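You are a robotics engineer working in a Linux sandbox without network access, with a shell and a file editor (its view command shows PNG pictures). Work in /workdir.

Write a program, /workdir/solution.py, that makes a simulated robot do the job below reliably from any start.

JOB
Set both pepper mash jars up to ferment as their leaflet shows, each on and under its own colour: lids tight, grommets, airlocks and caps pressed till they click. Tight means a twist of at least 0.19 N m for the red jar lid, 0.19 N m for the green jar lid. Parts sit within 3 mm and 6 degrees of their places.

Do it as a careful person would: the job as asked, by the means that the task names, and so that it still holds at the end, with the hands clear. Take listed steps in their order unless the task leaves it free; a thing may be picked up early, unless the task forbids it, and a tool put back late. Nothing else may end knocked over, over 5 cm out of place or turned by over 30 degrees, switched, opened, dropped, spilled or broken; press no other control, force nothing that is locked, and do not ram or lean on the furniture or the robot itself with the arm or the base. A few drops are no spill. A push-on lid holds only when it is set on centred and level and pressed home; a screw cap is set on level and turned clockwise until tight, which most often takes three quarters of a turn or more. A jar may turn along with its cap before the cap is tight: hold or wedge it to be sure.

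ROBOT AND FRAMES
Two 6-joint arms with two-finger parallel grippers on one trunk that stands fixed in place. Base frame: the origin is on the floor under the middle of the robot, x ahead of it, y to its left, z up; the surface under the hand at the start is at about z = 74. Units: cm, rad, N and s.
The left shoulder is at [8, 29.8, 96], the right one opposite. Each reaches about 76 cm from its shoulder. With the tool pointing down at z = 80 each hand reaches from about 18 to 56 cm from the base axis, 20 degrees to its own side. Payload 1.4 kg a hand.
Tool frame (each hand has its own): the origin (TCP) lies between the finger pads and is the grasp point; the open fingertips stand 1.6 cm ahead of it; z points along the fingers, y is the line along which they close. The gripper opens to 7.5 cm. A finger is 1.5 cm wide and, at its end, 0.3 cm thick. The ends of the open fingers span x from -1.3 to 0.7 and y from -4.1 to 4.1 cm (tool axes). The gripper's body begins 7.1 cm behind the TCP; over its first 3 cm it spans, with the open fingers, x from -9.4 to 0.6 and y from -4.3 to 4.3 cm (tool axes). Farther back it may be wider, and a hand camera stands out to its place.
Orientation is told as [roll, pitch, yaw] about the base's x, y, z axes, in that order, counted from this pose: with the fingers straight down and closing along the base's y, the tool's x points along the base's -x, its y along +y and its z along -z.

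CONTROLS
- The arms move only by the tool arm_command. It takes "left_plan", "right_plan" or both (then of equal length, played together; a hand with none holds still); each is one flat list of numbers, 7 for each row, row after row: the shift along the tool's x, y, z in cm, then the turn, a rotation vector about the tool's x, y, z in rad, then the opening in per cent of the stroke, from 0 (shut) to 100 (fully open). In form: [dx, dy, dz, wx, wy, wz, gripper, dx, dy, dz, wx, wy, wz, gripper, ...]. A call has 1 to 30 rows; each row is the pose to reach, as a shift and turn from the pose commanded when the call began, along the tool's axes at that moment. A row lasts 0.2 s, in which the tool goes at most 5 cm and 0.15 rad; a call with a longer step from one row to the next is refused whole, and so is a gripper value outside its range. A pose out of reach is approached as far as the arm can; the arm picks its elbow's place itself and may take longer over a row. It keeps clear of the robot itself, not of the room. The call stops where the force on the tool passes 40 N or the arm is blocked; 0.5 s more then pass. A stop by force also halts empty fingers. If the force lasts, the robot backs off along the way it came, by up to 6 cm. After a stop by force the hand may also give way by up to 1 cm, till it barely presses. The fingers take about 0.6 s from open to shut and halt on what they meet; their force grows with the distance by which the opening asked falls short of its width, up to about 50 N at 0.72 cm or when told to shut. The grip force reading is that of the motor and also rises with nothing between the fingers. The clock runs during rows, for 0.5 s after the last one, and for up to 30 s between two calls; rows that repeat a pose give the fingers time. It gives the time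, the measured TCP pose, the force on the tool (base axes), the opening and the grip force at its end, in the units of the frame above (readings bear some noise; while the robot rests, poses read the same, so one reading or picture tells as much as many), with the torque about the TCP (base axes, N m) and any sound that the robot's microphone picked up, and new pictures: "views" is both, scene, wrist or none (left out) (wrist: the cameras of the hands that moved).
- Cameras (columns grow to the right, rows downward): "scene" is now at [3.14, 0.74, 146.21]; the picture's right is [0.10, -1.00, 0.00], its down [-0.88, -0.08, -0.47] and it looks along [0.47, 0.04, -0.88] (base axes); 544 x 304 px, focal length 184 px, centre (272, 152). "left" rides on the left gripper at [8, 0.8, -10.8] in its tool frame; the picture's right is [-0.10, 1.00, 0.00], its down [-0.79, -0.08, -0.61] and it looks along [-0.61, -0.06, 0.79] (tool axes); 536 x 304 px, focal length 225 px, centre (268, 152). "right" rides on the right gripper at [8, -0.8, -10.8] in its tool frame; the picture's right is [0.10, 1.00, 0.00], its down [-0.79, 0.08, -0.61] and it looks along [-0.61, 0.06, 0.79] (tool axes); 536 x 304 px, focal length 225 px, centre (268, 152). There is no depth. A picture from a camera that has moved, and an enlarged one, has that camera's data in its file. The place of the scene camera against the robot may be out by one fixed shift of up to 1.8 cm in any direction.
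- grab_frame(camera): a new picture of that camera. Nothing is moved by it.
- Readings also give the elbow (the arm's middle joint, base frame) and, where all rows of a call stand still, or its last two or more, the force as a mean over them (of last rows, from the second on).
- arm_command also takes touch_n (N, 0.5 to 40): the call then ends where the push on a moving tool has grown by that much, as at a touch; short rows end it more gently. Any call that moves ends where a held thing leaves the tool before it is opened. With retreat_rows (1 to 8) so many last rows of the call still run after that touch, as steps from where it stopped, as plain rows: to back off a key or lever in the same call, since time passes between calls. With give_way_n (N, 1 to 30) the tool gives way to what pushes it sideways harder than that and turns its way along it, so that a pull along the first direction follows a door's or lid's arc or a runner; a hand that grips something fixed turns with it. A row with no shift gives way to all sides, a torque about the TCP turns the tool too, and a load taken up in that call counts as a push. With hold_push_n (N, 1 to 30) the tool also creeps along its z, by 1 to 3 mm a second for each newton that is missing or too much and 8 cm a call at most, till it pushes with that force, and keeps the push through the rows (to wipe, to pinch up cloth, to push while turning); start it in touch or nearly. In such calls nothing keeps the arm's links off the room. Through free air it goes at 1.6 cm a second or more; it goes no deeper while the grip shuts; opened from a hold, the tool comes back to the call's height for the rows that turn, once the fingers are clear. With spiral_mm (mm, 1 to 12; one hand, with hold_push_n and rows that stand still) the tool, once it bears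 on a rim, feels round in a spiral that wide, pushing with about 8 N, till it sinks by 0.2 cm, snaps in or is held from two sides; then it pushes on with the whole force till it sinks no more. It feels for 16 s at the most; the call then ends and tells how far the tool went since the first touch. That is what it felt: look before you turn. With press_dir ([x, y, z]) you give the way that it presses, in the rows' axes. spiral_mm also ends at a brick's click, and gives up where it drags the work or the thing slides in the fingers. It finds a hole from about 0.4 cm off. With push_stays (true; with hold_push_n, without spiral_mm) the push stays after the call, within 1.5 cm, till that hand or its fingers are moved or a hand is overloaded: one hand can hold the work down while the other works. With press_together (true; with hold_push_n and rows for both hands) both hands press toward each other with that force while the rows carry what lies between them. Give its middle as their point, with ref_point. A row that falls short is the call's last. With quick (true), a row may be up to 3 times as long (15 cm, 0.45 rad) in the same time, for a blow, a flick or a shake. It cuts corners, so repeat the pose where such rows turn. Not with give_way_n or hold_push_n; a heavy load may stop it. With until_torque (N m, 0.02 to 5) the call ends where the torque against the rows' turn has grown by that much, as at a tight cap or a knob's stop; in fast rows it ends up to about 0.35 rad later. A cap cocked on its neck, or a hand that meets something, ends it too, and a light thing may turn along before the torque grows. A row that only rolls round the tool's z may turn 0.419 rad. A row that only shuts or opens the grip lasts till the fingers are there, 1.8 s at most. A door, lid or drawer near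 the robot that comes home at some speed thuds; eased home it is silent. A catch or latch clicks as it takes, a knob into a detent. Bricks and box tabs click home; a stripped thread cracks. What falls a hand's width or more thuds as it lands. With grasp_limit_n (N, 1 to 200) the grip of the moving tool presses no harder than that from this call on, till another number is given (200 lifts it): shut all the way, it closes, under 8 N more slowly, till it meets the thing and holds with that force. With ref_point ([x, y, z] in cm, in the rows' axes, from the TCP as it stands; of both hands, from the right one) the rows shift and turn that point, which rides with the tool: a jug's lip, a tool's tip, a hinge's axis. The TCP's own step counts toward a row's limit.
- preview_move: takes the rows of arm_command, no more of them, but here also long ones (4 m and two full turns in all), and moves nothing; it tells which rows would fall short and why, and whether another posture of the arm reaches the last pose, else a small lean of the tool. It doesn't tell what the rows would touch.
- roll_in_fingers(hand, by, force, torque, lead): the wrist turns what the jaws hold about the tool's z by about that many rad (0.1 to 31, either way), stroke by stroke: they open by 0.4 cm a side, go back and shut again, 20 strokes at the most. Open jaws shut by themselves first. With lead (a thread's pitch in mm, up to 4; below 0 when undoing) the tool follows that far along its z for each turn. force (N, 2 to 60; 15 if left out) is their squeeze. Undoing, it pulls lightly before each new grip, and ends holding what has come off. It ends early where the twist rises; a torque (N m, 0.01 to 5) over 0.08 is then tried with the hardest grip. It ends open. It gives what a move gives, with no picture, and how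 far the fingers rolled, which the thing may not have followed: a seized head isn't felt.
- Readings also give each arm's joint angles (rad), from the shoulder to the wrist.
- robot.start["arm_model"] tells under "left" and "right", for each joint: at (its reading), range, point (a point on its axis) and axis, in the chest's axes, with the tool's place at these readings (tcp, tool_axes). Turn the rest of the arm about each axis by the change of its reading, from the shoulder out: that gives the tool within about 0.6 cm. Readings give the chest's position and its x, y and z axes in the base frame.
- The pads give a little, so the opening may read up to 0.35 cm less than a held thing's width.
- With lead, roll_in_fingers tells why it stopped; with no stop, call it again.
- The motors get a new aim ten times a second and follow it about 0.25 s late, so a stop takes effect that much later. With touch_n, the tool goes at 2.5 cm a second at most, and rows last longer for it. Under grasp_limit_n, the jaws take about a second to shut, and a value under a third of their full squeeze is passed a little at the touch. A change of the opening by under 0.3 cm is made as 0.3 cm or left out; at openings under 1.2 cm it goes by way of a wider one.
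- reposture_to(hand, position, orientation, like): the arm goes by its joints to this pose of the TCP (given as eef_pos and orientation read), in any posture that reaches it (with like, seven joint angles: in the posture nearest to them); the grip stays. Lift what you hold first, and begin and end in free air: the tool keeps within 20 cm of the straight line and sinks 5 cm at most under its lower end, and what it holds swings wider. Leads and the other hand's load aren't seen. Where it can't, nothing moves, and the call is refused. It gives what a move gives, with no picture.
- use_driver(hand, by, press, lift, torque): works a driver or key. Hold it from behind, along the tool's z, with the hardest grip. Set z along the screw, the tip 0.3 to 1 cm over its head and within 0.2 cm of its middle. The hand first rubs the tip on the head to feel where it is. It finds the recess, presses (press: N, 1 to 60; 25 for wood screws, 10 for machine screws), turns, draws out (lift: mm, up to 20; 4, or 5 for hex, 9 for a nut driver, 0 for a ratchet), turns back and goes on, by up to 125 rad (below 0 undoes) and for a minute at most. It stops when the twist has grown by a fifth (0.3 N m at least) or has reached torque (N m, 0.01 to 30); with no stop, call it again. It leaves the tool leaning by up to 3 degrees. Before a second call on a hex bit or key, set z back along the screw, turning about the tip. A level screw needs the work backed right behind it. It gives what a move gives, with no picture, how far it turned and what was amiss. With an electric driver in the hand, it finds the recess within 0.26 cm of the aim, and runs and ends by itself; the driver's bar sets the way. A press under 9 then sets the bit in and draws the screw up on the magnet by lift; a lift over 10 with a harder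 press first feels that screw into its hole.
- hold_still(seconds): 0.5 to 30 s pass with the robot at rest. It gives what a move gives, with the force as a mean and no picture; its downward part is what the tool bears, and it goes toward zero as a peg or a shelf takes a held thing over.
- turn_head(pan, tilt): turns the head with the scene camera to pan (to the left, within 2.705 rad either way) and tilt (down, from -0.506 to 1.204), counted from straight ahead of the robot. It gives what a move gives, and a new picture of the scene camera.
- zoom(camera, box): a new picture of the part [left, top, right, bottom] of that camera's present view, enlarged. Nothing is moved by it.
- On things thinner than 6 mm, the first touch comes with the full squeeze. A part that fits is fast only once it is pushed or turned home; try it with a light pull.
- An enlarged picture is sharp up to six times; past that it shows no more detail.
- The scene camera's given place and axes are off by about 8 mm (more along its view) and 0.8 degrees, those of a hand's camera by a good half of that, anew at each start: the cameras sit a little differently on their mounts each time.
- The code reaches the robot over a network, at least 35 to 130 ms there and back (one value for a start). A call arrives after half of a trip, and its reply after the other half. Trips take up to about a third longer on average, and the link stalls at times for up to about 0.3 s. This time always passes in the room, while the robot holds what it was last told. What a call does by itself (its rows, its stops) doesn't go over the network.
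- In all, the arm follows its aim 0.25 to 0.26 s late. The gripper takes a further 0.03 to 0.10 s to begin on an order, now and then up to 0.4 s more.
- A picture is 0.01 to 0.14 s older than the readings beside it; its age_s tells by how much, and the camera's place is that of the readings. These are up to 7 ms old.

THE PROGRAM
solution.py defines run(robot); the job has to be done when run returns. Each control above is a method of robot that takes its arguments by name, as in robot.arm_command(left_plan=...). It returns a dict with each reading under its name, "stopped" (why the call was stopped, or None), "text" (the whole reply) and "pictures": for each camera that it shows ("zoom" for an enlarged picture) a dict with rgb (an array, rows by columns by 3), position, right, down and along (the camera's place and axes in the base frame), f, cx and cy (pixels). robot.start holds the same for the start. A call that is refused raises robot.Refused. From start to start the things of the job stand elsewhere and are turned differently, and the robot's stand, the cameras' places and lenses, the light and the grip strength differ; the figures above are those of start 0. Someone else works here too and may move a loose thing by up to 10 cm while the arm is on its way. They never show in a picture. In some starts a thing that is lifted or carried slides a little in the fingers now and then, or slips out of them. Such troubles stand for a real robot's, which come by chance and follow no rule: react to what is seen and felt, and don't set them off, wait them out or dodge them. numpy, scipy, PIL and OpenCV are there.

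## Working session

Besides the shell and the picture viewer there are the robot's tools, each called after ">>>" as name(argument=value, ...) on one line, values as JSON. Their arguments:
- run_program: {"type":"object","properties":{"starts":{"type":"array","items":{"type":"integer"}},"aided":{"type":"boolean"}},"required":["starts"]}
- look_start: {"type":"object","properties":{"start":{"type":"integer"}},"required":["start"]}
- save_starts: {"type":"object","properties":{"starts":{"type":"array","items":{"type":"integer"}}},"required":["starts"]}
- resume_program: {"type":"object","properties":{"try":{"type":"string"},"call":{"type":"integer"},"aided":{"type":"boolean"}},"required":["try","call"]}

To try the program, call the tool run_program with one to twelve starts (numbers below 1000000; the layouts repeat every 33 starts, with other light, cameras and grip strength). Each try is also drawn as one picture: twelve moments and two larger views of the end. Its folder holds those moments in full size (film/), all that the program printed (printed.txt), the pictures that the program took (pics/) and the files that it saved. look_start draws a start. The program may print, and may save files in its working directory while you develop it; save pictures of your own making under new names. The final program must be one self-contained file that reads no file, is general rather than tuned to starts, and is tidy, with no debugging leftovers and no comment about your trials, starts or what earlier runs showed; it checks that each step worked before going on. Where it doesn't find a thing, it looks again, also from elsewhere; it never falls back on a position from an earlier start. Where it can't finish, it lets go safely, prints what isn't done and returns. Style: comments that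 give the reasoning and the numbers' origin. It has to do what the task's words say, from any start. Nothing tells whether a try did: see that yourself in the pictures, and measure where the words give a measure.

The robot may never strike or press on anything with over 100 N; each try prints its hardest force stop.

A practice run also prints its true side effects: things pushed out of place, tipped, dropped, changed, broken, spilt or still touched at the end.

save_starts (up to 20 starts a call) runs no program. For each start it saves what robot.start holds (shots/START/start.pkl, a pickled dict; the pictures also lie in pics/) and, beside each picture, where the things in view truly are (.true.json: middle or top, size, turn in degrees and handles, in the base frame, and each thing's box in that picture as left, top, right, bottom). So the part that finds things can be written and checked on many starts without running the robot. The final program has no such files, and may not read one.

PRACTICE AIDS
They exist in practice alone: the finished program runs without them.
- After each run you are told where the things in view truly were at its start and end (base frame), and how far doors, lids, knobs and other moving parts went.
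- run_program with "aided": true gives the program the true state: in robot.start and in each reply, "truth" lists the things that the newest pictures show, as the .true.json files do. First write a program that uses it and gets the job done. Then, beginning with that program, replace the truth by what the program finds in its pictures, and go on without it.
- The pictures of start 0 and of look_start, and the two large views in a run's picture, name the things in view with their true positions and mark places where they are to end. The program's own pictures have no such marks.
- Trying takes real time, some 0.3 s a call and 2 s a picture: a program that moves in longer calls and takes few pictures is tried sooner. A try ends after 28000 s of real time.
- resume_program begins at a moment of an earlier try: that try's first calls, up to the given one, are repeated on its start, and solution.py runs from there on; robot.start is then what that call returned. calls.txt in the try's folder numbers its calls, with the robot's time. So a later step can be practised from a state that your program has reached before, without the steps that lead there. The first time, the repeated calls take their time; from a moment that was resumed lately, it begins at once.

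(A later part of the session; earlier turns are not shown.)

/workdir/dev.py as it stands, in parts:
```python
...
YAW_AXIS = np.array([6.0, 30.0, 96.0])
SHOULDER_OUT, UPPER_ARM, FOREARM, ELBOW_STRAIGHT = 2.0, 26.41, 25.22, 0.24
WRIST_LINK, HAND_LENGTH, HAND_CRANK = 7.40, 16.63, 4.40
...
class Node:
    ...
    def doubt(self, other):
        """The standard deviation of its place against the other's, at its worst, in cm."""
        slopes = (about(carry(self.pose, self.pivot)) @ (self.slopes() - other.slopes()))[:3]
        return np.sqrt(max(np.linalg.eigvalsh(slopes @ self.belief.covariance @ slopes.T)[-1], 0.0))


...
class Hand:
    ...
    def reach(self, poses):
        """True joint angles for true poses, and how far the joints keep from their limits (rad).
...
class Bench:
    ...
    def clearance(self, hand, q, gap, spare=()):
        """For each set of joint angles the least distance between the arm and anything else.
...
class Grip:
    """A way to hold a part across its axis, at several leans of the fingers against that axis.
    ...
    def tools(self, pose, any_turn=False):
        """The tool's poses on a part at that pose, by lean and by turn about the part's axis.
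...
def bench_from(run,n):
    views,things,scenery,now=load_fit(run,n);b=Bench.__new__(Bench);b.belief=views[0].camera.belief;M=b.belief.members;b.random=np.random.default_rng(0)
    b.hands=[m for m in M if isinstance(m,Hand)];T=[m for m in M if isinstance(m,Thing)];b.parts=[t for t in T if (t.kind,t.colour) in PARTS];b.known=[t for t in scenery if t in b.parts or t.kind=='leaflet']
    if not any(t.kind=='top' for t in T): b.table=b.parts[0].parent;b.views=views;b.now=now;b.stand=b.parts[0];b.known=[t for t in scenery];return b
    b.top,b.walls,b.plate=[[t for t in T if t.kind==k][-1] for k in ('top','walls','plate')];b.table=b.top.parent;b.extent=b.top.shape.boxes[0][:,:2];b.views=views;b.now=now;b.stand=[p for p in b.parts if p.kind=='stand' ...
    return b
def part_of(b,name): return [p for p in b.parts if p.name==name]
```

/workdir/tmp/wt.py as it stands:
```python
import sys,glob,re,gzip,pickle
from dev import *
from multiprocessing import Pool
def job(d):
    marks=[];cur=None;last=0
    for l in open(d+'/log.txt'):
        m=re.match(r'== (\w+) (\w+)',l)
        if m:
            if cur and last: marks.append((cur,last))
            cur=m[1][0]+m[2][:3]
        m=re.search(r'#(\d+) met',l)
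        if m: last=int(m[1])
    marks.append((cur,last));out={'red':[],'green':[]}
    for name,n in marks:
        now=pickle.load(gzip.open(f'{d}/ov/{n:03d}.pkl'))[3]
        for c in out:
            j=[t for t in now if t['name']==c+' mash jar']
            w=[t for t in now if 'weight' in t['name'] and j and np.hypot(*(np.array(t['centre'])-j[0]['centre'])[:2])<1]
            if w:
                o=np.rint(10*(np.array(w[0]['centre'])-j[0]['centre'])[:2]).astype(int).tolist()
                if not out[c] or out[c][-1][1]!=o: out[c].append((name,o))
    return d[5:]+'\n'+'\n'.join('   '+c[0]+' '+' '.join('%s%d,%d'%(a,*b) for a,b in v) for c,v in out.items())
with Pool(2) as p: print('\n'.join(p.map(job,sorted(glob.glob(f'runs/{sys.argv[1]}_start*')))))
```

>>> run_program(starts=[36,37,38,39,41,42,43,45,46,50,66,67], aided=true)

```text
start 36: the program ran to its end; ended at 661 s after 610 calls; force stops 0; side effects: none; picture: runs/029_start36/film.png
truly, at the start (base frame, cm): jar stand middle [63.1, 9.8, 75.6], turned -94.0 degrees; red mash jar middle [80.0, 40.8, 78.6], turned 142.0 degrees; glass weight middle [53.0, 42.5, 75.1], turned 119.0 degrees; white airlock bell middle [50.3, 35.9, 75.5], turned -79.0 degrees; green mash jar middle [41.8, 19.1, 78.6], turned 18.0 degrees; glass weight middle [49.6, 6.3, 75.1], turned 158.0 degrees; white airlock bell middle [67.1, -11.3, 75.5], turned -35.0 degrees; red jar lid middle [50.8, 21.1, 74.9], turned 148.0 degrees; red grommet middle [43.5, 35.4, 74.8], turned 100.0 degrees; red airlock middle [67.7, 27.2, 75.7], turned 112.0 degrees; red airlock cap middle [56.0, 32.1, 74.8], turned 83.0 degrees; green jar lid middle [51.3, -8.9, 74.9], turned -177.0 degrees; green grommet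 middle [53.3, 13.9, 74.8], turned 130.0 degrees; green airlock middle [44.7, -18.2, 75.7], turned 35.0 degrees; green airlock cap middle [44.1, -10.6, 74.8], turned -65.0 degrees; airlock rack middle [64.0, 38.5, 75.2], turned -90.0 degrees
truly, at the end (base frame, cm): jar stand middle [63.1, 9.8, 75.6], turned -94.0 degrees; red mash jar middle [80.0, 40.8, 78.6], turned 142.0 degrees; glass weight middle [53.0, 42.5, 75.1], turned 119.0 degrees; white airlock bell middle [50.3, 35.9, 75.5], turned -79.0 degrees; green mash jar middle [63.3, 4.0, 79.8], turned -6.0 degrees; glass weight middle [63.4, 3.8, 82.1], turned 161.0 degrees; white airlock bell middle [63.4, 3.9, 88.7], turned -21.0 degrees; red jar lid middle [50.8, 21.1, 74.9], turned 148.0 degrees; red grommet middle [43.5, 35.4, 74.8], turned 100.0 degrees; red airlock middle [67.7, 27.2, 75.7], turned 112.0 degrees; red airlock cap middle [56.0, 32.1, 74.8], turned 83.0 degrees; green jar lid middle [63.3, 4.0, 83.9], turned 36.0 degrees; green grommet middle [63.3, 4.0, 85.0], turned 130.0 degrees; green airlock middle [63.3, 4.0, 87.5], turned -133.0 degrees; green airlock cap middle [63.3, 4.0, 90.8], turned -54.0 degrees
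red jar: the red jar is out of reach
red jar: the red jar is out of reach
red jar: the red jar is out of reach
red jar: the red jar is out of reach
red jar: the red jar is out of reach
red jar: the red jar is out of reach
Not done: the jar of the red jar
Not done: the weight of the red jar
Not done: the lid of the red jar
Not done: the grommet of the red jar
Not done: the airlock of the red jar
Not done: the bell of the red jar
Not done: the cap of the red jar

start 37: the program ran to its end; ended at 1003 s after 862 calls; force stops 0; side effects: none; picture: runs/029_start37/film.png
truly, at the start (base frame, cm): jar stand middle [53.9, 3.6, 75.6], turned -91.0 degrees; red mash jar middle [58.1, 24.0, 78.6], turned -89.0 degrees; glass weight middle [32.5, 24.5, 75.1], turned -92.0 degrees; white airlock bell middle [40.3, 8.4, 75.5], turned -103.0 degrees; green mash jar middle [46.6, -14.6, 78.6], turned -70.0 degrees; glass weight middle [30.2, -12.6, 75.1], turned -148.0 degrees; white airlock bell middle [37.1, -11.7, 75.5], turned 173.0 degrees; red jar lid middle [46.3, 23.6, 74.9], turned -33.0 degrees; red grommet middle [44.1, 2.6, 74.8], turned 3.0 degrees; red airlock middle [45.8, 34.7, 75.7], turned 129.0 degrees; red airlock cap middle [28.4, 38.1, 74.8], turned -49.0 degrees; green jar lid middle [39.9, -5.0, 74.9], turned 89.0 degrees; green grommet middle [35.3, 1.8, 74.8], turned -1.0 degrees; green airlock middle [28.8, -20.3, 75.7], turned 127.0 degrees; green airlock cap middle [28.9, 5.7, 74.8], turned 93.0 degrees; airlock rack middle [54.0, 33.5, 75.2], turned -90.0 degrees
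truly, at the end (base frame, cm): jar stand middle [53.9, 3.6, 75.6], turned -91.0 degrees; red mash jar middle [54.6, 9.3, 79.8], turned -92.0 degrees; glass weight middle [54.4, 9.2, 82.1], turned -51.0 degrees; green mash jar middle [54.5, -2.3, 79.8], turned -92.0 degrees; glass weight middle [54.6, -2.2, 82.1], turned -113.0 degrees; red jar lid middle [54.6, 9.3, 83.9], turned -174.0 degrees; red grommet middle [54.6, 9.3, 85.0], turned 11.0 degrees; red airlock middle [54.6, 9.3, 87.5], turned 156.0 degrees; red airlock cap middle [54.7, 9.3, 90.8], turned -173.0 degrees; green jar lid middle [54.5, -2.3, 83.9], turned -19.0 degrees; green grommet middle [54.5, -2.3, 85.0], turned 12.0 degrees; green airlock middle [54.5, -2.3, 87.5], turned -143.0 degrees; green airlock cap middle [54.5, -2.3, 90.8], turned 150.0 degrees

start 38: the program ran to its end; ended at 992 s after 884 calls; force stops 0; side effects: none; picture: runs/029_start38/film.png
truly, at the start (base frame, cm): jar stand middle [49.4, 4.4, 75.6], turned -93.0 degrees; red mash jar middle [38.7, 36.0, 78.6], turned -115.0 degrees; glass weight middle [46.9, 25.9, 75.1], turned -129.0 degrees; white airlock bell middle [67.8, 27.1, 75.5], turned 179.0 degrees; green mash jar middle [49.8, -12.9, 78.6], turned -93.0 degrees; glass weight middle [42.0, -21.9, 75.1], turned 88.0 degrees; white airlock bell middle [31.3, -10.8, 75.5], turned 45.0 degrees; red jar lid middle [33.5, 24.7, 74.9], turned 87.0 degrees; red grommet middle [38.4, 17.7, 74.8], turned -166.0 degrees; red airlock middle [59.3, 13.5, 75.7], turned 121.0 degrees; red airlock cap middle [36.1, 9.7, 74.8], turned 129.0 degrees; green jar lid middle [41.0, -13.3, 74.9], turned 115.0 degrees; green grommet middle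 [36.7, -5.6, 74.8], turned -80.0 degrees; green airlock middle [48.9, -19.4, 75.7], turned 159.0 degrees; green airlock cap middle [32.0, -19.9, 74.8], turned -68.0 degrees; airlock rack middle [54.0, 33.5, 75.2], turned -90.0 degrees
truly, at the end (base frame, cm): jar stand middle [49.4, 4.4, 75.6], turned -93.0 degrees; red mash jar middle [50.3, 10.2, 79.8], turned 175.0 degrees; glass weight middle [50.2, 10.2, 82.1], turned -147.0 degrees; green mash jar middle [49.7, -1.4, 79.8], turned -95.0 degrees; glass weight middle [49.7, -1.5, 82.1], turned 112.0 degrees; red jar lid middle [50.3, 10.2, 83.9], turned -26.0 degrees; red grommet middle [50.3, 10.2, 85.0], turned -168.0 degrees; red airlock middle [50.3, 10.2, 87.5], turned 159.0 degrees; red airlock cap middle [50.3, 10.2, 90.8], turned 141.0 degrees; green jar lid middle [49.7, -1.4, 83.9], turned 2.0 degrees; green grommet middle [49.7, -1.4, 85.0], turned -71.0 degrees; green airlock middle [49.7, -1.4, 87.5], turned 122.0 degrees; green airlock cap middle [49.7, -1.4, 90.8], turned -47.0 degrees

start 39: the program ran to its end; ended at 1066 s after 889 calls; force stops 0; side effects: none; picture: runs/029_start39/film.png
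truly, at the start (base frame, cm): jar stand middle [46.5, 4.0, 75.6], turned -91.0 degrees; red mash jar middle [62.2, 33.5, 78.6], turned -138.0 degrees; glass weight middle [30.6, 20.4, 75.1], turned -32.0 degrees; white airlock bell middle [41.4, 30.9, 75.5], turned -93.0 degrees; green mash jar middle [68.7, -22.1, 78.6], turned -65.0 degrees; glass weight middle [29.1, 1.7, 75.1], turned 81.0 degrees; white airlock bell middle [32.7, -25.6, 75.5], turned 127.0 degrees; red jar lid middle [39.6, 25.2, 74.9], turned -4.0 degrees; red grommet middle [32.9, 26.1, 74.8], turned 180.0 degrees; red airlock middle [48.4, 24.3, 75.7], turned -115.0 degrees; red airlock cap middle [33.9, 8.1, 74.8], turned 71.0 degrees; green jar lid middle [41.5, -12.7, 74.9], turned -163.0 degrees; green grommet middle [30.2, -4.9, 74.8], turned 69.0 degrees; green airlock middle [52.8, -29.8, 75.7], turned -45.0 degrees; green airlock cap middle [29.6, -15.4, 74.8], turned 20.0 degrees; airlock rack middle [49.0, 33.5, 75.2], turned -90.0 degrees
truly, at the end (base frame, cm): jar stand middle [46.5, 3.9, 75.6], turned -91.0 degrees; red mash jar middle [47.2, 9.7, 79.8], turned 176.0 degrees; glass weight middle [47.0, 9.6, 82.1], turned -55.0 degrees; green mash jar middle [47.0, -1.9, 79.8], turned -93.0 degrees; glass weight middle [46.7, -1.9, 82.1], turned 42.0 degrees; red jar lid middle [47.2, 9.7, 83.9], turned -122.0 degrees; red grommet middle [47.2, 9.7, 85.0], turned 154.0 degrees; red airlock middle [47.2, 9.7, 87.5], turned 151.0 degrees; red airlock cap middle [47.2, 9.7, 90.7], turned 104.0 degrees; green jar lid middle [47.0, -1.9, 83.9], turned 38.0 degrees; green grommet middle [47.0, -1.9, 85.0], turned 44.0 degrees; green airlock middle [47.0, -1.9, 87.5], turned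 -14.0 degrees; green airlock cap middle [47.0, -1.9, 90.8], turned 45.0 degrees; airlock rack middle [49.0, 33.5, 75.2], turned -90.0 degrees

start 41: the program ran to its end; ended at 1084 s after 938 calls; force stops 0; side effects: none; picture: runs/029_start41/film.png
truly, at the start (base frame, cm): jar stand middle [50.1, 7.0, 75.6], turned -49.0 degrees; red mash jar middle [49.9, 25.0, 78.6], turned 153.0 degrees; glass weight middle [31.8, 20.1, 75.1], turned -95.0 degrees; white airlock bell middle [40.7, 38.7, 75.5], turned 18.0 degrees; green mash jar middle [53.4, -14.9, 78.6], turned 34.0 degrees; glass weight middle [31.3, 3.0, 75.1], turned -101.0 degrees; white airlock bell middle [44.6, -19.2, 75.5], turned 152.0 degrees; red jar lid middle [39.4, 26.5, 74.9], turned 23.0 degrees; red grommet middle [69.9, 31.0, 74.8], turned 67.0 degrees; red airlock middle [58.6, 29.7, 75.7], turned -97.0 degrees; red airlock cap middle [35.1, 35.2, 74.8], turned -92.0 degrees; green jar lid middle [38.7, -10.9, 74.9], turned 79.0 degrees; green grommet middle [28.7, -5.0, 74.8], turned 117.0 degrees; green airlock middle [62.9, -28.4, 75.7], turned 109.0 degrees; green airlock cap middle [38.8, -22.1, 74.8], turned -178.0 degrees; airlock rack middle [53.9, 33.5, 75.2], turned -91.0 degrees
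truly, at the end (base frame, cm): jar stand middle [50.1, 7.0, 75.6], turned -49.0 degrees; red mash jar middle [46.8, 11.9, 79.8], turned 129.0 degrees; glass weight middle [46.9, 12.1, 82.1], turned -72.0 degrees; green mash jar middle [54.4, 3.1, 79.8], turned 39.0 degrees; glass weight middle [54.3, 3.0, 82.1], turned -67.0 degrees; red jar lid middle [46.8, 11.9, 83.9], turned -112.0 degrees; red grommet middle [46.8, 11.9, 85.0], turned 18.0 degrees; red airlock middle [46.8, 11.9, 87.5], turned 173.0 degrees; red airlock cap middle [46.8, 11.9, 90.7], turned -101.0 degrees; green jar lid middle [54.4, 3.1, 83.9], turned -31.0 degrees; green grommet middle [54.4, 3.1, 85.0], turned 160.0 degrees; green airlock middle [54.4, 3.1, 87.5], turned -151.0 degrees; green airlock cap middle [54.4, 3.1, 90.7], turned -141.0 degrees
green airlock: the green airlock has slid in the fingers

start 42: the program ran to its end; ended at 1245 s after 1029 calls; force stops 0; side effects: none; picture: runs/029_start42/film.png
truly, at the start (base frame, cm): jar stand middle [58.0, -1.9, 75.6], turned -97.0 degrees; red mash jar middle [62.7, 23.2, 78.6], turned 2.0 degrees; glass weight middle [41.3, -5.9, 75.1], turned 159.0 degrees; white airlock bell middle [36.3, 15.4, 75.5], turned -54.0 degrees; green mash jar middle [51.5, -24.5, 78.6], turned -94.0 degrees; glass weight middle [34.0, -6.4, 75.1], turned 172.0 degrees; white airlock bell middle [41.8, 3.1, 75.5], turned -79.0 degrees; red jar lid middle [45.2, 28.0, 74.9], turned 99.0 degrees; red grommet middle [36.3, 35.8, 74.8], turned -99.0 degrees; red airlock middle [78.7, 30.1, 75.7], turned -125.0 degrees; red airlock cap middle [37.1, 23.2, 74.8], turned 61.0 degrees; green jar lid middle [42.3, -20.3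, 74.9], turned -71.0 degrees; green grommet middle [39.0, 10.8, 74.8], turned 85.0 degrees; green airlock middle [71.1, -22.8, 75.7], turned -6.0 degrees; green airlock cap middle [45.6, 8.4, 74.8], turned -174.0 degrees; airlock rack middle [59.0, 33.5, 75.2], turned -90.0 degrees
truly, at the end (base frame, cm): jar stand middle [58.0, -1.9, 75.6], turned -97.0 degrees; red mash jar middle [59.3, 3.7, 79.8], turned -9.0 degrees; glass weight middle [59.2, 3.6, 82.1], turned 163.0 degrees; green mash jar middle [58.0, -7.8, 79.8], turned -8.0 degrees; glass weight middle [58.1, -7.7, 82.1], turned 140.0 degrees; white airlock bell middle [59.4, 3.7, 88.7], turned -67.0 degrees; red jar lid middle [59.3, 3.7, 83.9], turned -63.0 degrees; red grommet middle [59.3, 3.7, 85.0], turned -177.0 degrees; red airlock middle [59.3, 3.7, 87.5], turned -180.0 degrees; red airlock cap middle [59.3, 3.7, 90.7], turned 52.0 degrees; green jar lid middle [58.0, -7.8, 83.9], turned 118.0 degrees; green grommet middle [58.0, -7.8, 85.0], turned 59.0 degrees; green airlock middle [58.0, -7.8, 87.5], turned 20.0 degrees; green airlock cap middle [58.0, -7.8, 90.7], turned 167.0 degrees
green airlock: the fingers missed the green airlock

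start 43: the program ran to its end; ended at 1410 s after 1170 calls; force stops 0; side effects: none; picture: runs/029_start43/film.png
truly, at the start (base frame, cm): jar stand middle [60.4, 5.2, 75.6], turned 88.0 degrees; red mash jar middle [37.9, 27.6, 78.6], turned -156.0 degrees; glass weight middle [35.3, 10.7, 75.1], turned -79.0 degrees; white airlock bell middle [47.8, -0.5, 75.5], turned 57.0 degrees; green mash jar middle [73.8, -24.2, 78.6], turned 72.0 degrees; glass weight middle [50.8, -13.4, 75.1], turned -79.0 degrees; white airlock bell middle [43.4, -6.0, 75.5], turned 37.0 degrees; red jar lid middle [36.0, -5.7, 74.9], turned 78.0 degrees; red airlock middle [70.7, 30.7, 75.7], turned 82.0 degrees; red airlock cap middle [48.4, 34.7, 74.8], turned 101.0 degrees; green jar lid middle [43.3, 6.4, 74.9], turned 101.0 degrees; green grommet middle [51.0, 4.5, 74.8], turned 174.0 degrees; green airlock middle [48.8, -22.0, 75.7], turned -159.0 degrees; green airlock cap middle [40.5, -21.8, 74.8], turned 150.0 degrees
truly, at the end (base frame, cm): jar stand middle [60.4, 5.1, 75.6], turned 88.0 degrees; red mash jar middle [59.5, -0.6, 79.8], turned 176.0 degrees; glass weight middle [60.1, 10.8, 82.1], turned -35.0 degrees; green mash jar middle [60.0, 10.9, 79.8], turned 86.0 degrees; glass weight middle [59.3, -0.7, 82.1], turned -67.0 degrees; red jar lid middle [59.5, -0.6, 83.9], turned -61.0 degrees; red grommet middle [59.5, -0.6, 85.0], turned -76.0 degrees; red airlock middle [59.5, -0.6, 87.5], turned 115.0 degrees; red airlock cap middle [59.6, -0.6, 90.8], turned 65.0 degrees; green jar lid middle [60.0, 10.9, 83.9], turned -46.0 degrees; green grommet middle [60.0, 10.9, 85.0], turned -161.0 degrees; green airlock middle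 [60.0, 10.9, 87.5], turned 167.0 degrees; green airlock cap middle [60.0, 11.0, 90.8], turned -174.0 degrees
green airlock: the green airlock is not where it should be

start 45: the program ran to its end; ended at 1001 s after 876 calls; force stops 0; side effects: none; picture: runs/029_start45/film.png
truly, at the start (base frame, cm): jar stand middle [51.5, 14.9, 75.6], turned -88.0 degrees; red mash jar middle [33.4, 33.4, 78.6], turned 81.0 degrees; glass weight middle [51.5, 31.3, 75.1], turned 7.0 degrees; white airlock bell middle [38.1, 9.0, 75.5], turned -174.0 degrees; green mash jar middle [59.4, -7.7, 78.6], turned -96.0 degrees; glass weight middle [30.3, -22.7, 75.1], turned -179.0 degrees; white airlock bell middle [48.4, -11.9, 75.5], turned -20.0 degrees; red jar lid middle [32.3, 8.1, 74.9], turned -82.0 degrees; red grommet middle [33.0, 20.8, 74.8], turned 27.0 degrees; red airlock middle [60.2, 43.0, 75.7], turned 97.0 degrees; red airlock cap middle [32.2, 41.1, 74.8], turned -165.0 degrees; green jar lid middle [37.3, -0.9, 74.9], turned 39.0 degrees; green grommet middle [36.5, -11.3, 74.8], turned 67.0 degrees; green airlock middle [46.5, -4.7, 75.7], turned -49.0 degrees; green airlock cap middle [45.7, -19.8, 74.8], turned -19.0 degrees; airlock rack middle [54.0, 38.5, 75.2], turned -90.0 degrees
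truly, at the end (base frame, cm): jar stand middle [51.5, 14.9, 75.6], turned -89.0 degrees; red mash jar middle [52.0, 20.7, 79.8], turned 90.0 degrees; glass weight middle [51.7, 20.7, 82.1], turned -12.0 degrees; green mash jar middle [52.2, 9.1, 79.8], turned -90.0 degrees; glass weight middle [52.3, 9.2, 82.1], turned -119.0 degrees; red jar lid middle [52.0, 20.7, 83.9], turned 166.0 degrees; red grommet middle [52.0, 20.7, 85.0], turned 62.0 degrees; red airlock middle [52.0, 20.7, 87.5], turned 111.0 degrees; red airlock cap middle [52.0, 20.7, 90.7], turned 108.0 degrees; green jar lid middle [52.2, 9.1, 83.9], turned -64.0 degrees; green grommet middle [52.2, 9.1, 85.0], turned 100.0 degrees; green airlock middle [52.2, 9.1, 87.5], turned 172.0 degrees; green airlock cap middle [52.3, 9.1, 90.8], turned 4.0 degrees

start 46: the program ran to its end; ended at 1052 s after 915 calls; force stops 0; side effects: none; picture: runs/029_start46/film.png
truly, at the start (base frame, cm): jar stand middle [57.9, 4.7, 75.6], turned -97.0 degrees; red mash jar middle [52.8, 22.0, 78.6], turned -11.0 degrees; glass weight middle [50.6, 36.7, 75.1], turned 22.0 degrees; white airlock bell middle [48.1, 4.6, 75.5], turned 7.0 degrees; green mash jar middle [67.7, -21.9, 78.6], turned -137.0 degrees; glass weight middle [51.4, -21.8, 75.1], turned -122.0 degrees; white airlock bell middle [60.7, -10.7, 75.5], turned 1.0 degrees; red jar lid middle [61.9, 25.5, 74.9], turned 72.0 degrees; red grommet middle [45.1, 33.0, 74.8], turned 172.0 degrees; red airlock middle [38.2, 40.6, 75.7], turned 123.0 degrees; red airlock cap middle [37.6, 28.6, 74.8], turned 135.0 degrees; green jar lid middle [43.4, 14.3, 74.9], turned 53.0 degrees; green grommet middle [38.6, -3.9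, 74.8], turned 94.0 degrees; green airlock middle [41.7, -23.5, 75.7], turned 90.0 degrees; green airlock cap middle [51.9, -11.8, 74.8], turned -127.0 degrees; airlock rack middle [59.0, -23.5, 75.2], turned -90.0 degrees
truly, at the end (base frame, cm): jar stand middle [58.0, 4.7, 75.6], turned -98.0 degrees; red mash jar middle [59.3, 10.3, 79.8], turned -9.0 degrees; glass weight middle [59.5, 10.3, 82.1], turned 1.0 degrees; green mash jar middle [57.8, -1.1, 79.8], turned -100.0 degrees; glass weight middle [57.8, -1.2, 82.1], turned -101.0 degrees; red jar lid middle [59.3, 10.3, 83.9], turned -44.0 degrees; red grommet middle [59.3, 10.3, 85.0], turned 123.0 degrees; red airlock middle [59.3, 10.3, 87.5], turned 157.0 degrees; red airlock cap middle [59.3, 10.3, 90.7], turned 85.0 degrees; green jar lid middle [57.8, -1.1, 83.9], turned -110.0 degrees; green grommet middle [57.8, -1.1, 85.0], turned 104.0 degrees; green airlock middle [57.8, -1.1, 87.5], turned -148.0 degrees; green airlock cap middle [57.8, -1.1, 90.8], turned -113.0 degrees

start 50: the program ran to its end; ended at 1141 s after 962 calls; force stops 0; side effects: none; picture: runs/029_start50/film.png
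truly, at the start (base frame, cm): jar stand middle [56.7, 8.2, 75.6], turned 90.0 degrees; glass weight middle [35.3, 32.3, 75.1], turned -147.0 degrees; white airlock bell middle [39.9, 6.1, 75.5], turned 57.0 degrees; green mash jar middle [37.1, -17.4, 78.6], turned 89.0 degrees; glass weight middle [58.2, -14.2, 75.1], turned -129.0 degrees; white airlock bell middle [52.3, -16.3, 75.5], turned 93.0 degrees; red jar lid middle [46.0, 22.0, 74.9], turned 105.0 degrees; red grommet middle [52.1, 37.6, 74.8], turned 104.0 degrees; red airlock middle [46.3, 30.2, 75.7], turned -155.0 degrees; red airlock cap middle [38.1, 14.6, 74.8], turned 42.0 degrees; green jar lid middle [45.8, 12.1, 74.9], turned -2.0 degrees; green grommet middle [46.0, -16.1, 74.8], turned 142.0 degrees; green airlock middle [44.3, -9.3, 75.7], turned 144.0 degrees; green airlock cap middle [41.5, -0.9, 74.8], turned 173.0 degrees; airlock rack middle [59.0, -23.5, 75.2], turned -90.0 degrees
truly, at the end (base frame, cm): jar stand middle [56.7, 8.2, 75.6], turned 89.0 degrees; red mash jar middle [56.0, 2.4, 79.8], turned 178.0 degrees; glass weight middle [56.3, 13.9, 82.1], turned 132.0 degrees; green mash jar middle [56.2, 14.0, 79.8], turned 87.0 degrees; glass weight middle [55.8, 2.4, 82.1], turned -115.0 degrees; red jar lid middle [56.0, 2.4, 83.9], turned -51.0 degrees; red grommet middle [56.0, 2.4, 85.0], turned 45.0 degrees; red airlock middle [56.0, 2.4, 87.5], turned 151.0 degrees; red airlock cap middle [56.0, 2.4, 90.8], turned 37.0 degrees; green jar lid middle [56.2, 14.0, 83.9], turned -154.0 degrees; green grommet middle [56.2, 14.0, 85.0], turned -174.0 degrees; green airlock middle [56.2, 14.0, 87.5], turned 150.0 degrees; green airlock cap middle [56.2, 14.0, 90.7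], turned -163.0 degrees
red jar: the red jar is not where it should be

start 66: the program ran to its end; ended at 1115 s after 940 calls; force stops 0; side effects: none; picture: runs/029_start66/film.png
truly, at the start (base frame, cm): jar stand middle [46.2, 11.8, 75.6], turned 87.0 degrees; red mash jar middle [34.1, 22.0, 78.6], turned 52.0 degrees; glass weight middle [45.6, 44.8, 75.1], turned 57.0 degrees; white airlock bell middle [29.2, 38.4, 75.5], turned 110.0 degrees; green mash jar middle [57.9, 17.5, 78.6], turned -130.0 degrees; glass weight middle [39.8, -8.8, 75.1], turned 68.0 degrees; white airlock bell middle [59.0, 8.0, 75.5], turned -70.0 degrees; red jar lid middle [51.8, 28.4, 74.9], turned -168.0 degrees; red grommet middle [38.5, 31.2, 74.8], turned -100.0 degrees; red airlock middle [63.8, 38.6, 75.7], turned 127.0 degrees; red airlock cap middle [34.2, 11.1, 74.8], turned 139.0 degrees; green jar lid middle [32.4, -0.7, 74.9], turned 165.0 degrees; green grommet middle [56.7, 3.1, 74.8], turned 20.0 degrees; green airlock middle [45.6, -21.3, 75.7], turned -48.0 degrees; green airlock cap middle [31.5, -18.1, 74.8], turned -56.0 degrees; airlock rack middle [54.0, 38.5, 75.2], turned -90.0 degrees
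truly, at the end (base frame, cm): jar stand middle [46.3, 11.8, 75.6], turned 87.0 degrees; red mash jar middle [45.3, 6.0, 79.8], turned -6.0 degrees; glass weight middle [46.0, 17.6, 82.1], turned -33.0 degrees; green mash jar middle [46.0, 17.6, 79.8], turned -95.0 degrees; glass weight middle [45.5, 6.0, 82.1], turned 81.0 degrees; red jar lid middle [45.3, 6.0, 83.9], turned 46.0 degrees; red grommet middle [45.3, 6.0, 85.0], turned -139.0 degrees; red airlock middle [45.3, 6.0, 87.5], turned 114.0 degrees; red airlock cap middle [45.3, 6.0, 90.7], turned 148.0 degrees; green jar lid middle [46.0, 17.6, 83.9], turned 77.0 degrees; green grommet middle [46.0, 17.6, 85.0], turned -18.0 degrees; green airlock middle [46.0, 17.6, 87.5], turned 131.0 degrees; green airlock cap middle [46.0, 17.6, 90.7], turned -3.0 degrees
green airlock: the green airlock is not where it should be

start 67: the program ran to its end; ended at 1037 s after 882 calls; force stops 0; side effects: none; picture: runs/029_start67/film.png
truly, at the start (base frame, cm): jar stand middle [50.4, 10.0, 75.6], turned -90.0 degrees; red mash jar middle [45.0, 42.5, 78.6], turned -30.0 degrees; glass weight middle [49.8, 30.0, 75.1], turned -74.0 degrees; white airlock bell middle [39.2, 8.7, 75.5], turned -26.0 degrees; green mash jar middle [50.3, -6.6, 78.6], turned -149.0 degrees; glass weight middle [39.0, 2.1, 75.1], turned 131.0 degrees; white airlock bell middle [33.2, -5.8, 75.5], turned -101.0 degrees; red jar lid middle [31.0, 5.4, 74.9], turned -171.0 degrees; red grommet middle [60.0, 12.8, 74.8], turned 67.0 degrees; red airlock middle [35.3, 30.6, 75.7], turned -98.0 degrees; red airlock cap middle [32.1, 44.2, 74.8], turned 80.0 degrees; green jar lid middle [39.4, -11.6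, 74.9], turned 93.0 degrees; green grommet middle [64.9, -6.4, 74.8], turned -128.0 degrees; green airlock middle [43.2, -13.9, 75.7], turned -29.0 degrees; green airlock cap middle [32.2, -12.7, 74.8], turned -69.0 degrees; airlock rack middle [54.0, 38.5, 75.2], turned -90.0 degrees
truly, at the end (base frame, cm): jar stand middle [50.4, 10.0, 75.6], turned -90.0 degrees; red mash jar middle [51.0, 15.8, 79.8], turned -92.0 degrees; glass weight middle [50.9, 15.9, 82.1], turned -123.0 degrees; green mash jar middle [51.0, 4.2, 79.8], turned 178.0 degrees; glass weight middle [50.9, 4.3, 82.1], turned 170.0 degrees; red jar lid middle [51.0, 15.8, 83.9], turned 107.0 degrees; red grommet middle [51.0, 15.8, 85.0], turned 37.0 degrees; red airlock middle [51.0, 15.8, 87.5], turned 150.0 degrees; red airlock cap middle [51.0, 15.8, 90.7], turned -23.0 degrees; green jar lid middle [51.0, 4.2, 83.9], turned -28.0 degrees; green grommet middle [51.0, 4.2, 85.0], turned -114.0 degrees; green airlock middle [51.0, 4.2, 87.5], turned 119.0 degrees; green airlock cap middle [51.0, 4.2, 90.7], turned -38.0 degrees
green jar: the green jar is not where it should be
```

```bash
cd /workdir; ./py tmp/wt.py 029 | paste - - - | cut -c1-220; ls -d runs/*start3; grep -h "pick red jar" runs/0*_start3/log.txt | cut -c1-150; head -12 runs/029_start36/log.txt | cut -c1-220; grep -n "JOINT_LOW\|UPPER_ARM,\|YAW_AXIS =\|HAND_CRANK,\|^[A-Z_, ]* = " src/b_kin.py | head -12
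```

```text
029_start36	   r 	   g gwei-1,-1 glid-1,-2 ggro0,-2 gair1,-2
029_start37	   r rwei-1,-1 rlid-2,-1 glid-3,-2 rgro-2,-1	   g gwei0,0 ggro0,1 gair1,0 rbel0,0 rcap1,0 gcap1,1
029_start38	   r rwei-1,0 rlid0,0 rair-1,0	   g gwei0,-2 glid0,-1
029_start39	   r rwei-1,0 rlid-2,-1	   g gwei3,0 glid-3,0 gair-3,-1 gcap-3,0
029_start41	   r rwei1,2 rlid0,2 glid0,1 rgro1,1 rair1,2	   g gwei-1,-1 rlid-1,0 glid-2,1 ggro-2,0 gair-1,-1
029_start42	   r rwei-2,-3 rlid0,-1 glid-1,-1 rgro0,-1 ggro-1,-1	   g gwei-1,1 rlid-1,0 glid1,1 gair0,1 gcap1,1
029_start43	   r rwei-1,1 rlid-2,-1	   g gwei1,1 rlid1,0 glid1,-1 gair1,-2 gcap1,-1
029_start45	   r rwei-2,-1 rlid-2,0 rcap-3,0	   g gwei1,2 glid0,2 gair1,1 rbel0,1 gbel1,1
029_start46	   r rwei2,-1 rlid1,0 rgro1,-1 rair1,0 rcap2,0	   g gwei2,0 glid0,-1
029_start50	   r rwei0,-1 rlid-1,-1 rgro-1,0 rcap-2,0	   g gwei1,0 rgro0,0 ggro0,-1 gair1,-1
029_start66	   r rwei1,0 rlid2,0	   g gwei0,0 rlid-1,0 glid0,0
029_start67	   r rwei0,0 rair-1,1	   g gwei0,1 glid-1,1 ggro0,1 gair-1,1
runs/005_start3
runs/021_start3
runs/023_start3
runs/024_start3
  pick red jar [79.96 43.11 78.57] left [ 0.3  75.    0.24  0.99] w 4.84 #4
  pick red jar [72.06 39.34 78.57] left [ 1.22 55.    1.    0.99] w 4.84 #9
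  pick red jar [80.14 43.01 78.57] left [ 0.17 75.    0.01  0.99] w 4.84 #10
  pick red jar [80.13 41.34 78.57] left [ 0.5  75.    0.08  0.97] w 4.84 #15
  pick red jar [80.49 41.46 78.57] left [ 0.2  75.    0.02  0.98] w 4.84 #6
  pick red jar [42.05 -0.72 78.57] left [ 0.98 40.    1.    0.98] w 4.84 #14
  pick red jar [41.79 -0.46 78.57] left [ 1.34 40.    1.    0.97] w 4.84 #84
bearings #16 table [-0.62  1.93] stand err [array([1.31, 1.16])] [array([-2. ,  0.9, -1.1,  1. , -1. , -1.5]), array([ 0.3,  1.6, -2.9,  0.6,  0.2, -0.2])]
== red jar t37 call 21
TROUBLE the red jar is out of reach #16 call 21 ['bring', 'fetch', 'plan_move']
survey #20 t41 missing []
== red jar t41 call 26
TROUBLE the red jar is out of reach #20 call 26 ['bring', 'fetch', 'plan_move']
survey #24 t41 missing []
== red jar t41 call 30
TROUBLE the red jar is out of reach #24 call 30 ['bring', 'fetch', 'plan_move']
survey #28 t41 missing []
== red jar t41 call 34
TROUBLE the red jar is out of reach #28 call 34 ['bring', 'fetch', 'plan_move']
7:SIDE = {"left": 1, "right": -1}
8:TOOL_DOWN = np.diag([-1.0, 1.0, -1.0])  # the tool's axes at orientation [0, 0, 0]
9:UP = np.array([0.0, 0.0, 1.0])
13:YAW_AXIS = np.array([6.0, 30.0, 96.0])
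14:SHOULDER_OUT, UPPER_ARM, FOREARM, ELBOW_STRAIGHT = 2.0, 26.41, 25.22, 0.24
15:WRIST_LINK, HAND_LENGTH, HAND_CRANK = 7.40, 16.63, 4.40
16:JOINT_LOW = np.array([-2.58, -1.53, ELBOW_STRAIGHT, -1.536, 0.035, -2.06])
17:JOINT_HIGH = np.array([3.01, 2.05, 3.05, 1.536, 3.10, 2.06])
24:    R = np.zeros(angle.shape + (3, 3))
34:    M = np.zeros(np.broadcast_shapes(R.shape[:-2], p.shape[:-1]) + (4, 4))
108:    R = M[..., :3, :3]
111:    R = turn(2, -azimuth) @ R
```

View /workdir/runs/029_start36/ov/003.jpg

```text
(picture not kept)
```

```bash
cd /workdir && cat > tmp/far.py <<'EOF'
from dev import *
b=bench_from('029_start36',19);j=part_of(b,'red jar')[0];h=b.hands[0]
print(j.middle,np.degrees(h.error[:6]),j.doubt(h),b.extent)
for height in (7.65,8.2):
  g=Grip(4.84,50,height,leans=np.arange(60,91,3));T=g.tools(j.pose)
  for i,l in enumerate(np.arange(60,91,3)):
    q,m=h.reach(T[i]);k=np.argmax(m);room=b.clearance(h,q[k:k+1],g.opening,[b.top,j])[0]
    wr=(T[i,k]@np.r_[-HAND_CRANK,0,-HAND_LENGTH-WRIST_LINK,1])[:3]-YAW_AXIS;short=np.hypot(np.hypot(*wr[:2])-2,wr[2])-UPPER_ARM-FOREARM
    print(height,l,'margin %.3f room %.2f short %.2f'%(m[k],room,short),q[k])
EOF
./py tmp/far.py; python3 - <<'EOF'
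import glob,json,numpy as np
o=[]
for f in sorted(glob.glob('/workdir/shots/*/pics/*scene*.true.json')):
    d=json.load(open(f));d=d if isinstance(d,list) else d.get('things',d)
    for t in d:
        if 'leaflet' in t['name'] or 'rack' in t['name'] or 'stand' in t['name']: continue
        x,y=t['centre'][:2];o.append((round(min(np.hypot(x-6,y-30),np.hypot(x-6,y+30)),1),t['name'],f.split('/')[3]))
print(sorted(o)[::-1][:16])
EOF
```

```text
[81.21 42.71 78.57] [-1.95  0.85 -1.08  0.94 -0.98 -1.52] 0.3992882966980329 [[ 36.75 -27.25]
 [101.75  46.75]]
7.65 60 margin -0.455 room 2.45 short 3.19 [-0.16  1.52  0.24  0.34  1.59  0.01]
7.65 63 margin -0.383 room 1.70 short 2.31 [-0.16  1.54  0.24  0.26  1.59  0.01]
7.65 66 margin -0.318 room 0.95 short 1.50 [-0.16  1.56  0.24  0.19  1.59  0.01]
7.65 69 margin -0.260 room 0.17 short 0.77 [-0.16  1.58  0.24  0.12  1.59  0.01]
7.65 72 margin -0.210 room -0.59 short 0.13 [-0.16  1.6   0.24  0.04  1.59  0.01]
7.65 75 margin 0.046 room -1.18 short -0.42 [-0.16  1.5   0.49 -0.16  1.59  0.01]
7.65 78 margin 0.097 room -1.39 short -0.87 [-0.16  1.47  0.61 -0.3   1.59  0.  ]
7.65 81 margin 0.136 room -1.10 short -1.22 [-0.16  1.46  0.68 -0.41  1.59  0.  ]
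7.65 84 margin 0.164 room -1.78 short -1.47 [-0.16  1.47  0.72 -0.51  1.59  0.  ]
7.65 87 margin 0.186 room -1.76 short -1.67 [-0.16  1.47  0.75 -0.6   1.59  0.  ]
7.65 90 margin 0.199 room -2.05 short -1.79 [-0.16  1.48  0.77 -0.68  1.59  0.  ]
8.2 60 margin -0.457 room 2.96 short 3.22 [-0.16  1.51  0.24  0.35  1.59  0.01]
8.2 63 margin -0.384 room 2.23 short 2.33 [-0.16  1.53  0.24  0.27  1.59  0.01]
8.2 66 margin -0.319 room 1.48 short 1.51 [-0.16  1.55  0.24  0.2   1.59  0.01]
8.2 69 margin -0.260 room 0.71 short 0.77 [-0.16  1.57  0.24  0.13  1.59  0.01]
8.2 72 margin -0.209 room -0.05 short 0.12 [-0.16  1.59  0.24  0.05  1.59  0.01]
8.2 75 margin 0.050 room -0.71 short -0.44 [-0.16  1.49  0.5  -0.16  1.59  0.01]
8.2 78 margin 0.101 room -1.15 short -0.91 [-0.16  1.46  0.62 -0.29  1.59  0.  ]
8.2 81 margin 0.142 room -1.09 short -1.28 [-0.16  1.45  0.69 -0.41  1.59  0.  ]
8.2 84 margin 0.172 room -1.24 short -1.54 [-0.16  1.45  0.73 -0.51  1.59  0.  ]
8.2 87 margin 0.195 room -1.43 short -1.76 [-0.16  1.46  0.76 -0.6   1.59  0.  ]
8.2 90 margin 0.210 room -1.50 short -1.88 [-0.16  1.47  0.78 -0.68  1.59  0.  ]
[(np.float64(74.8), 'red mash jar', '3'), (np.float64(72.7), 'red airlock', '9'), (np.float64(69.1), 'white airlock bell', '15'), (np.float64(68.5), 'glass weight', '14'), (np.float64(68.0), 'green mash jar', '10'), (np.float64(67.8), 'red mash jar', '18'), (np.float64(66.7), 'green airlock', '19'), (np.float64(66.3), 'green airlock', '11'), (np.float64(65.5), 'green airlock', '9'), (np.float64(65.1), 'green airlock', '15'), (np.float64(64.9), 'white airlock bell', '14'), (np.float64(64.7), 'red airlock', '10'), (np.float64(63.9), 'white airlock bell', '3'), (np.float64(63.9), 'red grommet', '8'), (np.float64(63.6), 'green airlock cap', '11'), (np.float64(63.6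), 'green airlock', '16')]
```

```bash
cd /workdir && for s in 36 37 38 39 41 42 43 45 46 50 66 67; do grep -B1 -A1 "before release" runs/029_start$s/log.txt | grep -v "^--" | sed 's/.*look t[0-9]* est//; s/.*before release t[0-9]* est.*| true/ REL/; s/tilt [0-9.]* |//; s/tilt [0-9]*\/[0-9]*//; s/met -1.00 -1.00//' | paste - - - | sed "s/^/$s /; s/  */ /g" | cut -c1-210; done
```

```text
36 [-0.09 0.01] z 6.98 true [-0.1 0.1] z 6.80 #59 met 0.64 0.47	 REL [-0.1 0.1] z 6.80 #59 	 [-0.08 -0.07] z 5.92 true [-0.1 -0.1] z 5.80 #60 met 0.71 0.38
37 [-0.03 0.03] z 6.73 true [0. 0.] z 6.60 #43 met 0.75 0.47	 REL [0. 0.] z 6.60 #43 	 [-0.11 -0.04] z 5.95 true [-0.1 -0.1] z 5.80 #44 met 0.68 0.44
37 [0.03 0.05] z 7.12 true [0. 0.] z 7.00 #56 met 0.65 0.39	 REL [0. 0.] z 6.90 #56 	 [0.04 0.07] z 5.94 true [0. 0.] z 5.80 #57 met 0.63 0.34
38 [-0.01 0.02] z 6.09 true [0. 0.] z 6.00 #48 met 0.72 0.46	 REL [0. 0.] z 5.90 #48 	 [-0.03 0.03] z 5.95 true [-0.1 0. ] z 5.80 #49 met 0.69 0.48
38 [-0.03 -0.03] z 7.08 true [0. 0.] z 6.90 #59 met 0.72 0.47	 REL [0. 0.] z 6.90 #59 	 [-0.01 -0.12] z 5.92 true [ 0. -0.2] z 5.80 #60 met 0.71 0.40
39 [-0.08 -0.05] z 6.47 true [-0.1 -0.1] z 6.30 #48 met 0.77 0.64	 REL [ 0. -0.1] z 6.30 #48 	 [-0.13 -0.03] z 5.90 true [-0.1 0. ] z 5.80 #49 met 0.74 0.64
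39 [0.04 0.04] z 6.74 true [0. 0.1] z 6.60 #58 met 0.77 0.54	 REL [0. 0.1] z 6.60 #58 	 [ 0.18 -0. ] z 5.94 true [0.3 0. ] z 5.80 #59 met 0.71 0.47
41 [0.01 0.01] z 6.96 true [0.1 0. ] z 6.90 #42 met 0.75 0.50	 REL [0.1 0. ] z 6.90 #42 	 [0.04 0.11] z 5.85 true [0.1 0.2] z 5.80 #43 met 0.59 0.47
41 [0.02 0.03] z 6.54 true [0. 0.1] z 6.50 #52 met 0.75 0.58	 REL [0. 0.1] z 6.40 #52 	 [-0.02 -0.04] z 5.80 true [-0.1 -0.1] z 5.80 #53 met 0.71 0.50
42 [-0.05 -0.01] z 6.92 true [-0.1 -0.1] z 6.80 #46 met 0.67 0.50	 REL [-0.1 -0.1] z 6.80 #46 	 [-0.1 -0.1] z 5.93 true [-0.2 -0.3] z 5.80 #47 met 0.72 0.40
42 [-0.06 -0. ] z 6.73 true [0. 0.1] z 6.60 #56 met 0.75 0.40	 REL [-0.1 0.1] z 6.60 #56 	 [-0.04 0.02] z 5.92 true [-0.1 0.1] z 5.80 #57 met 0.72 0.44
43 [-0.03 -0.02] z 6.74 true [-0.1 0. ] z 6.60 #60 met 0.66 0.46	 REL [-0.1 0. ] z 6.60 #60 	 [-0.03 0.02] z 5.90 true [-0.1 0.1] z 5.80 #61 met 0.74 0.40
43 [-0.03 0.03] z 6.83 true [0.1 0.1] z 6.70 #72 met 0.69 0.55	 REL [0.1 0.1] z 6.70 #72 	 [-0. 0.01] z 5.90 true [0.1 0.1] z 5.80 #73 met 0.72 0.52
45 [-0.02 -0.05] z 7.38 true [ 0.1 -0.1] z 7.20 #43 met 0.71 0.41	 REL [ 0.1 -0.1] z 7.20 #43 	 [-0.2 -0.03] z 5.94 true [-0.2 -0.1] z 5.80 #44 met 0.70 0.49
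45 [ 0.01 -0. ] z 7.11 true [0. 0.1] z 6.90 #53 met 0.68 0.49	 REL [0. 0.1] z 6.90 #53 	 [0.05 0.05] z 5.97 true [0.1 0.2] z 5.80 #54 met 0.66 0.49
46 [ 0.08 -0. ] z 6.58 true [ 0.2 -0.1] z 6.40 #47 met 0.74 0.66	 REL [ 0.2 -0.1] z 6.40 #47 	 [0.07 0.03] z 5.96 true [ 0.2 -0.1] z 5.80 #48 met 0.72 0.62
46 [0.07 0.03] z 6.97 true [0.1 0. ] z 6.80 #61 met 0.74 0.52	 REL [0.1 0. ] z 6.80 #61 	 [0.14 0.05] z 5.93 true [0.2 0. ] z 5.80 #62 met 0.68 0.52
50 [ 0.01 -0.02] z 6.85 true [0. 0.] z 6.70 #65 met 0.69 0.63	 REL [0. 0.] z 6.70 #65 	 [ 0. -0.06] z 5.90 true [ 0. -0.1] z 5.80 #66 met 0.76 0.55
50 [-0.04 0. ] z 6.57 true [0. 0.] z 6.40 #75 met 0.75 0.53	 REL [-0.1 0. ] z 6.40 #75 	 [0.02 0.01] z 5.92 true [0.1 0. ] z 5.80 #76 met 0.72 0.51
66 [ 0.06 -0.05] z 6.39 true [ 0.2 -0.1] z 6.20 #45 met 0.74 0.48	 REL [ 0.2 -0.1] z 6.20 #45 	 [ 0.03 -0.01] z 6.01 true [0.1 0. ] z 5.80 #46 met 0.74 0.36
66 [-0.07 0.01] z 6.99 true [0. 0.] z 6.80 #59 met 0.67 0.37	 REL [0. 0.] z 6.80 #59 	 [-0.06 -0. ] z 5.98 true [0. 0.] z 5.80 #60 met 0.72 0.38
67 [-0.07 0.01] z 6.71 true [0. 0.] z 6.60 #48 met 0.73 0.58	 REL [0. 0.] z 6.60 #48 	 [-0.05 0.02] z 5.95 true [0. 0.] z 5.80 #49 met 0.74 0.51
67 [-0.02 0.04] z 6.24 true [0. 0.1] z 6.10 #59 met 0.75 0.56	 REL [0. 0.1] z 6.10 #59 	 [-0.05 -0.01] z 5.96 true [0. 0.1] z 5.80 #60 met 0.73 0.47
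```

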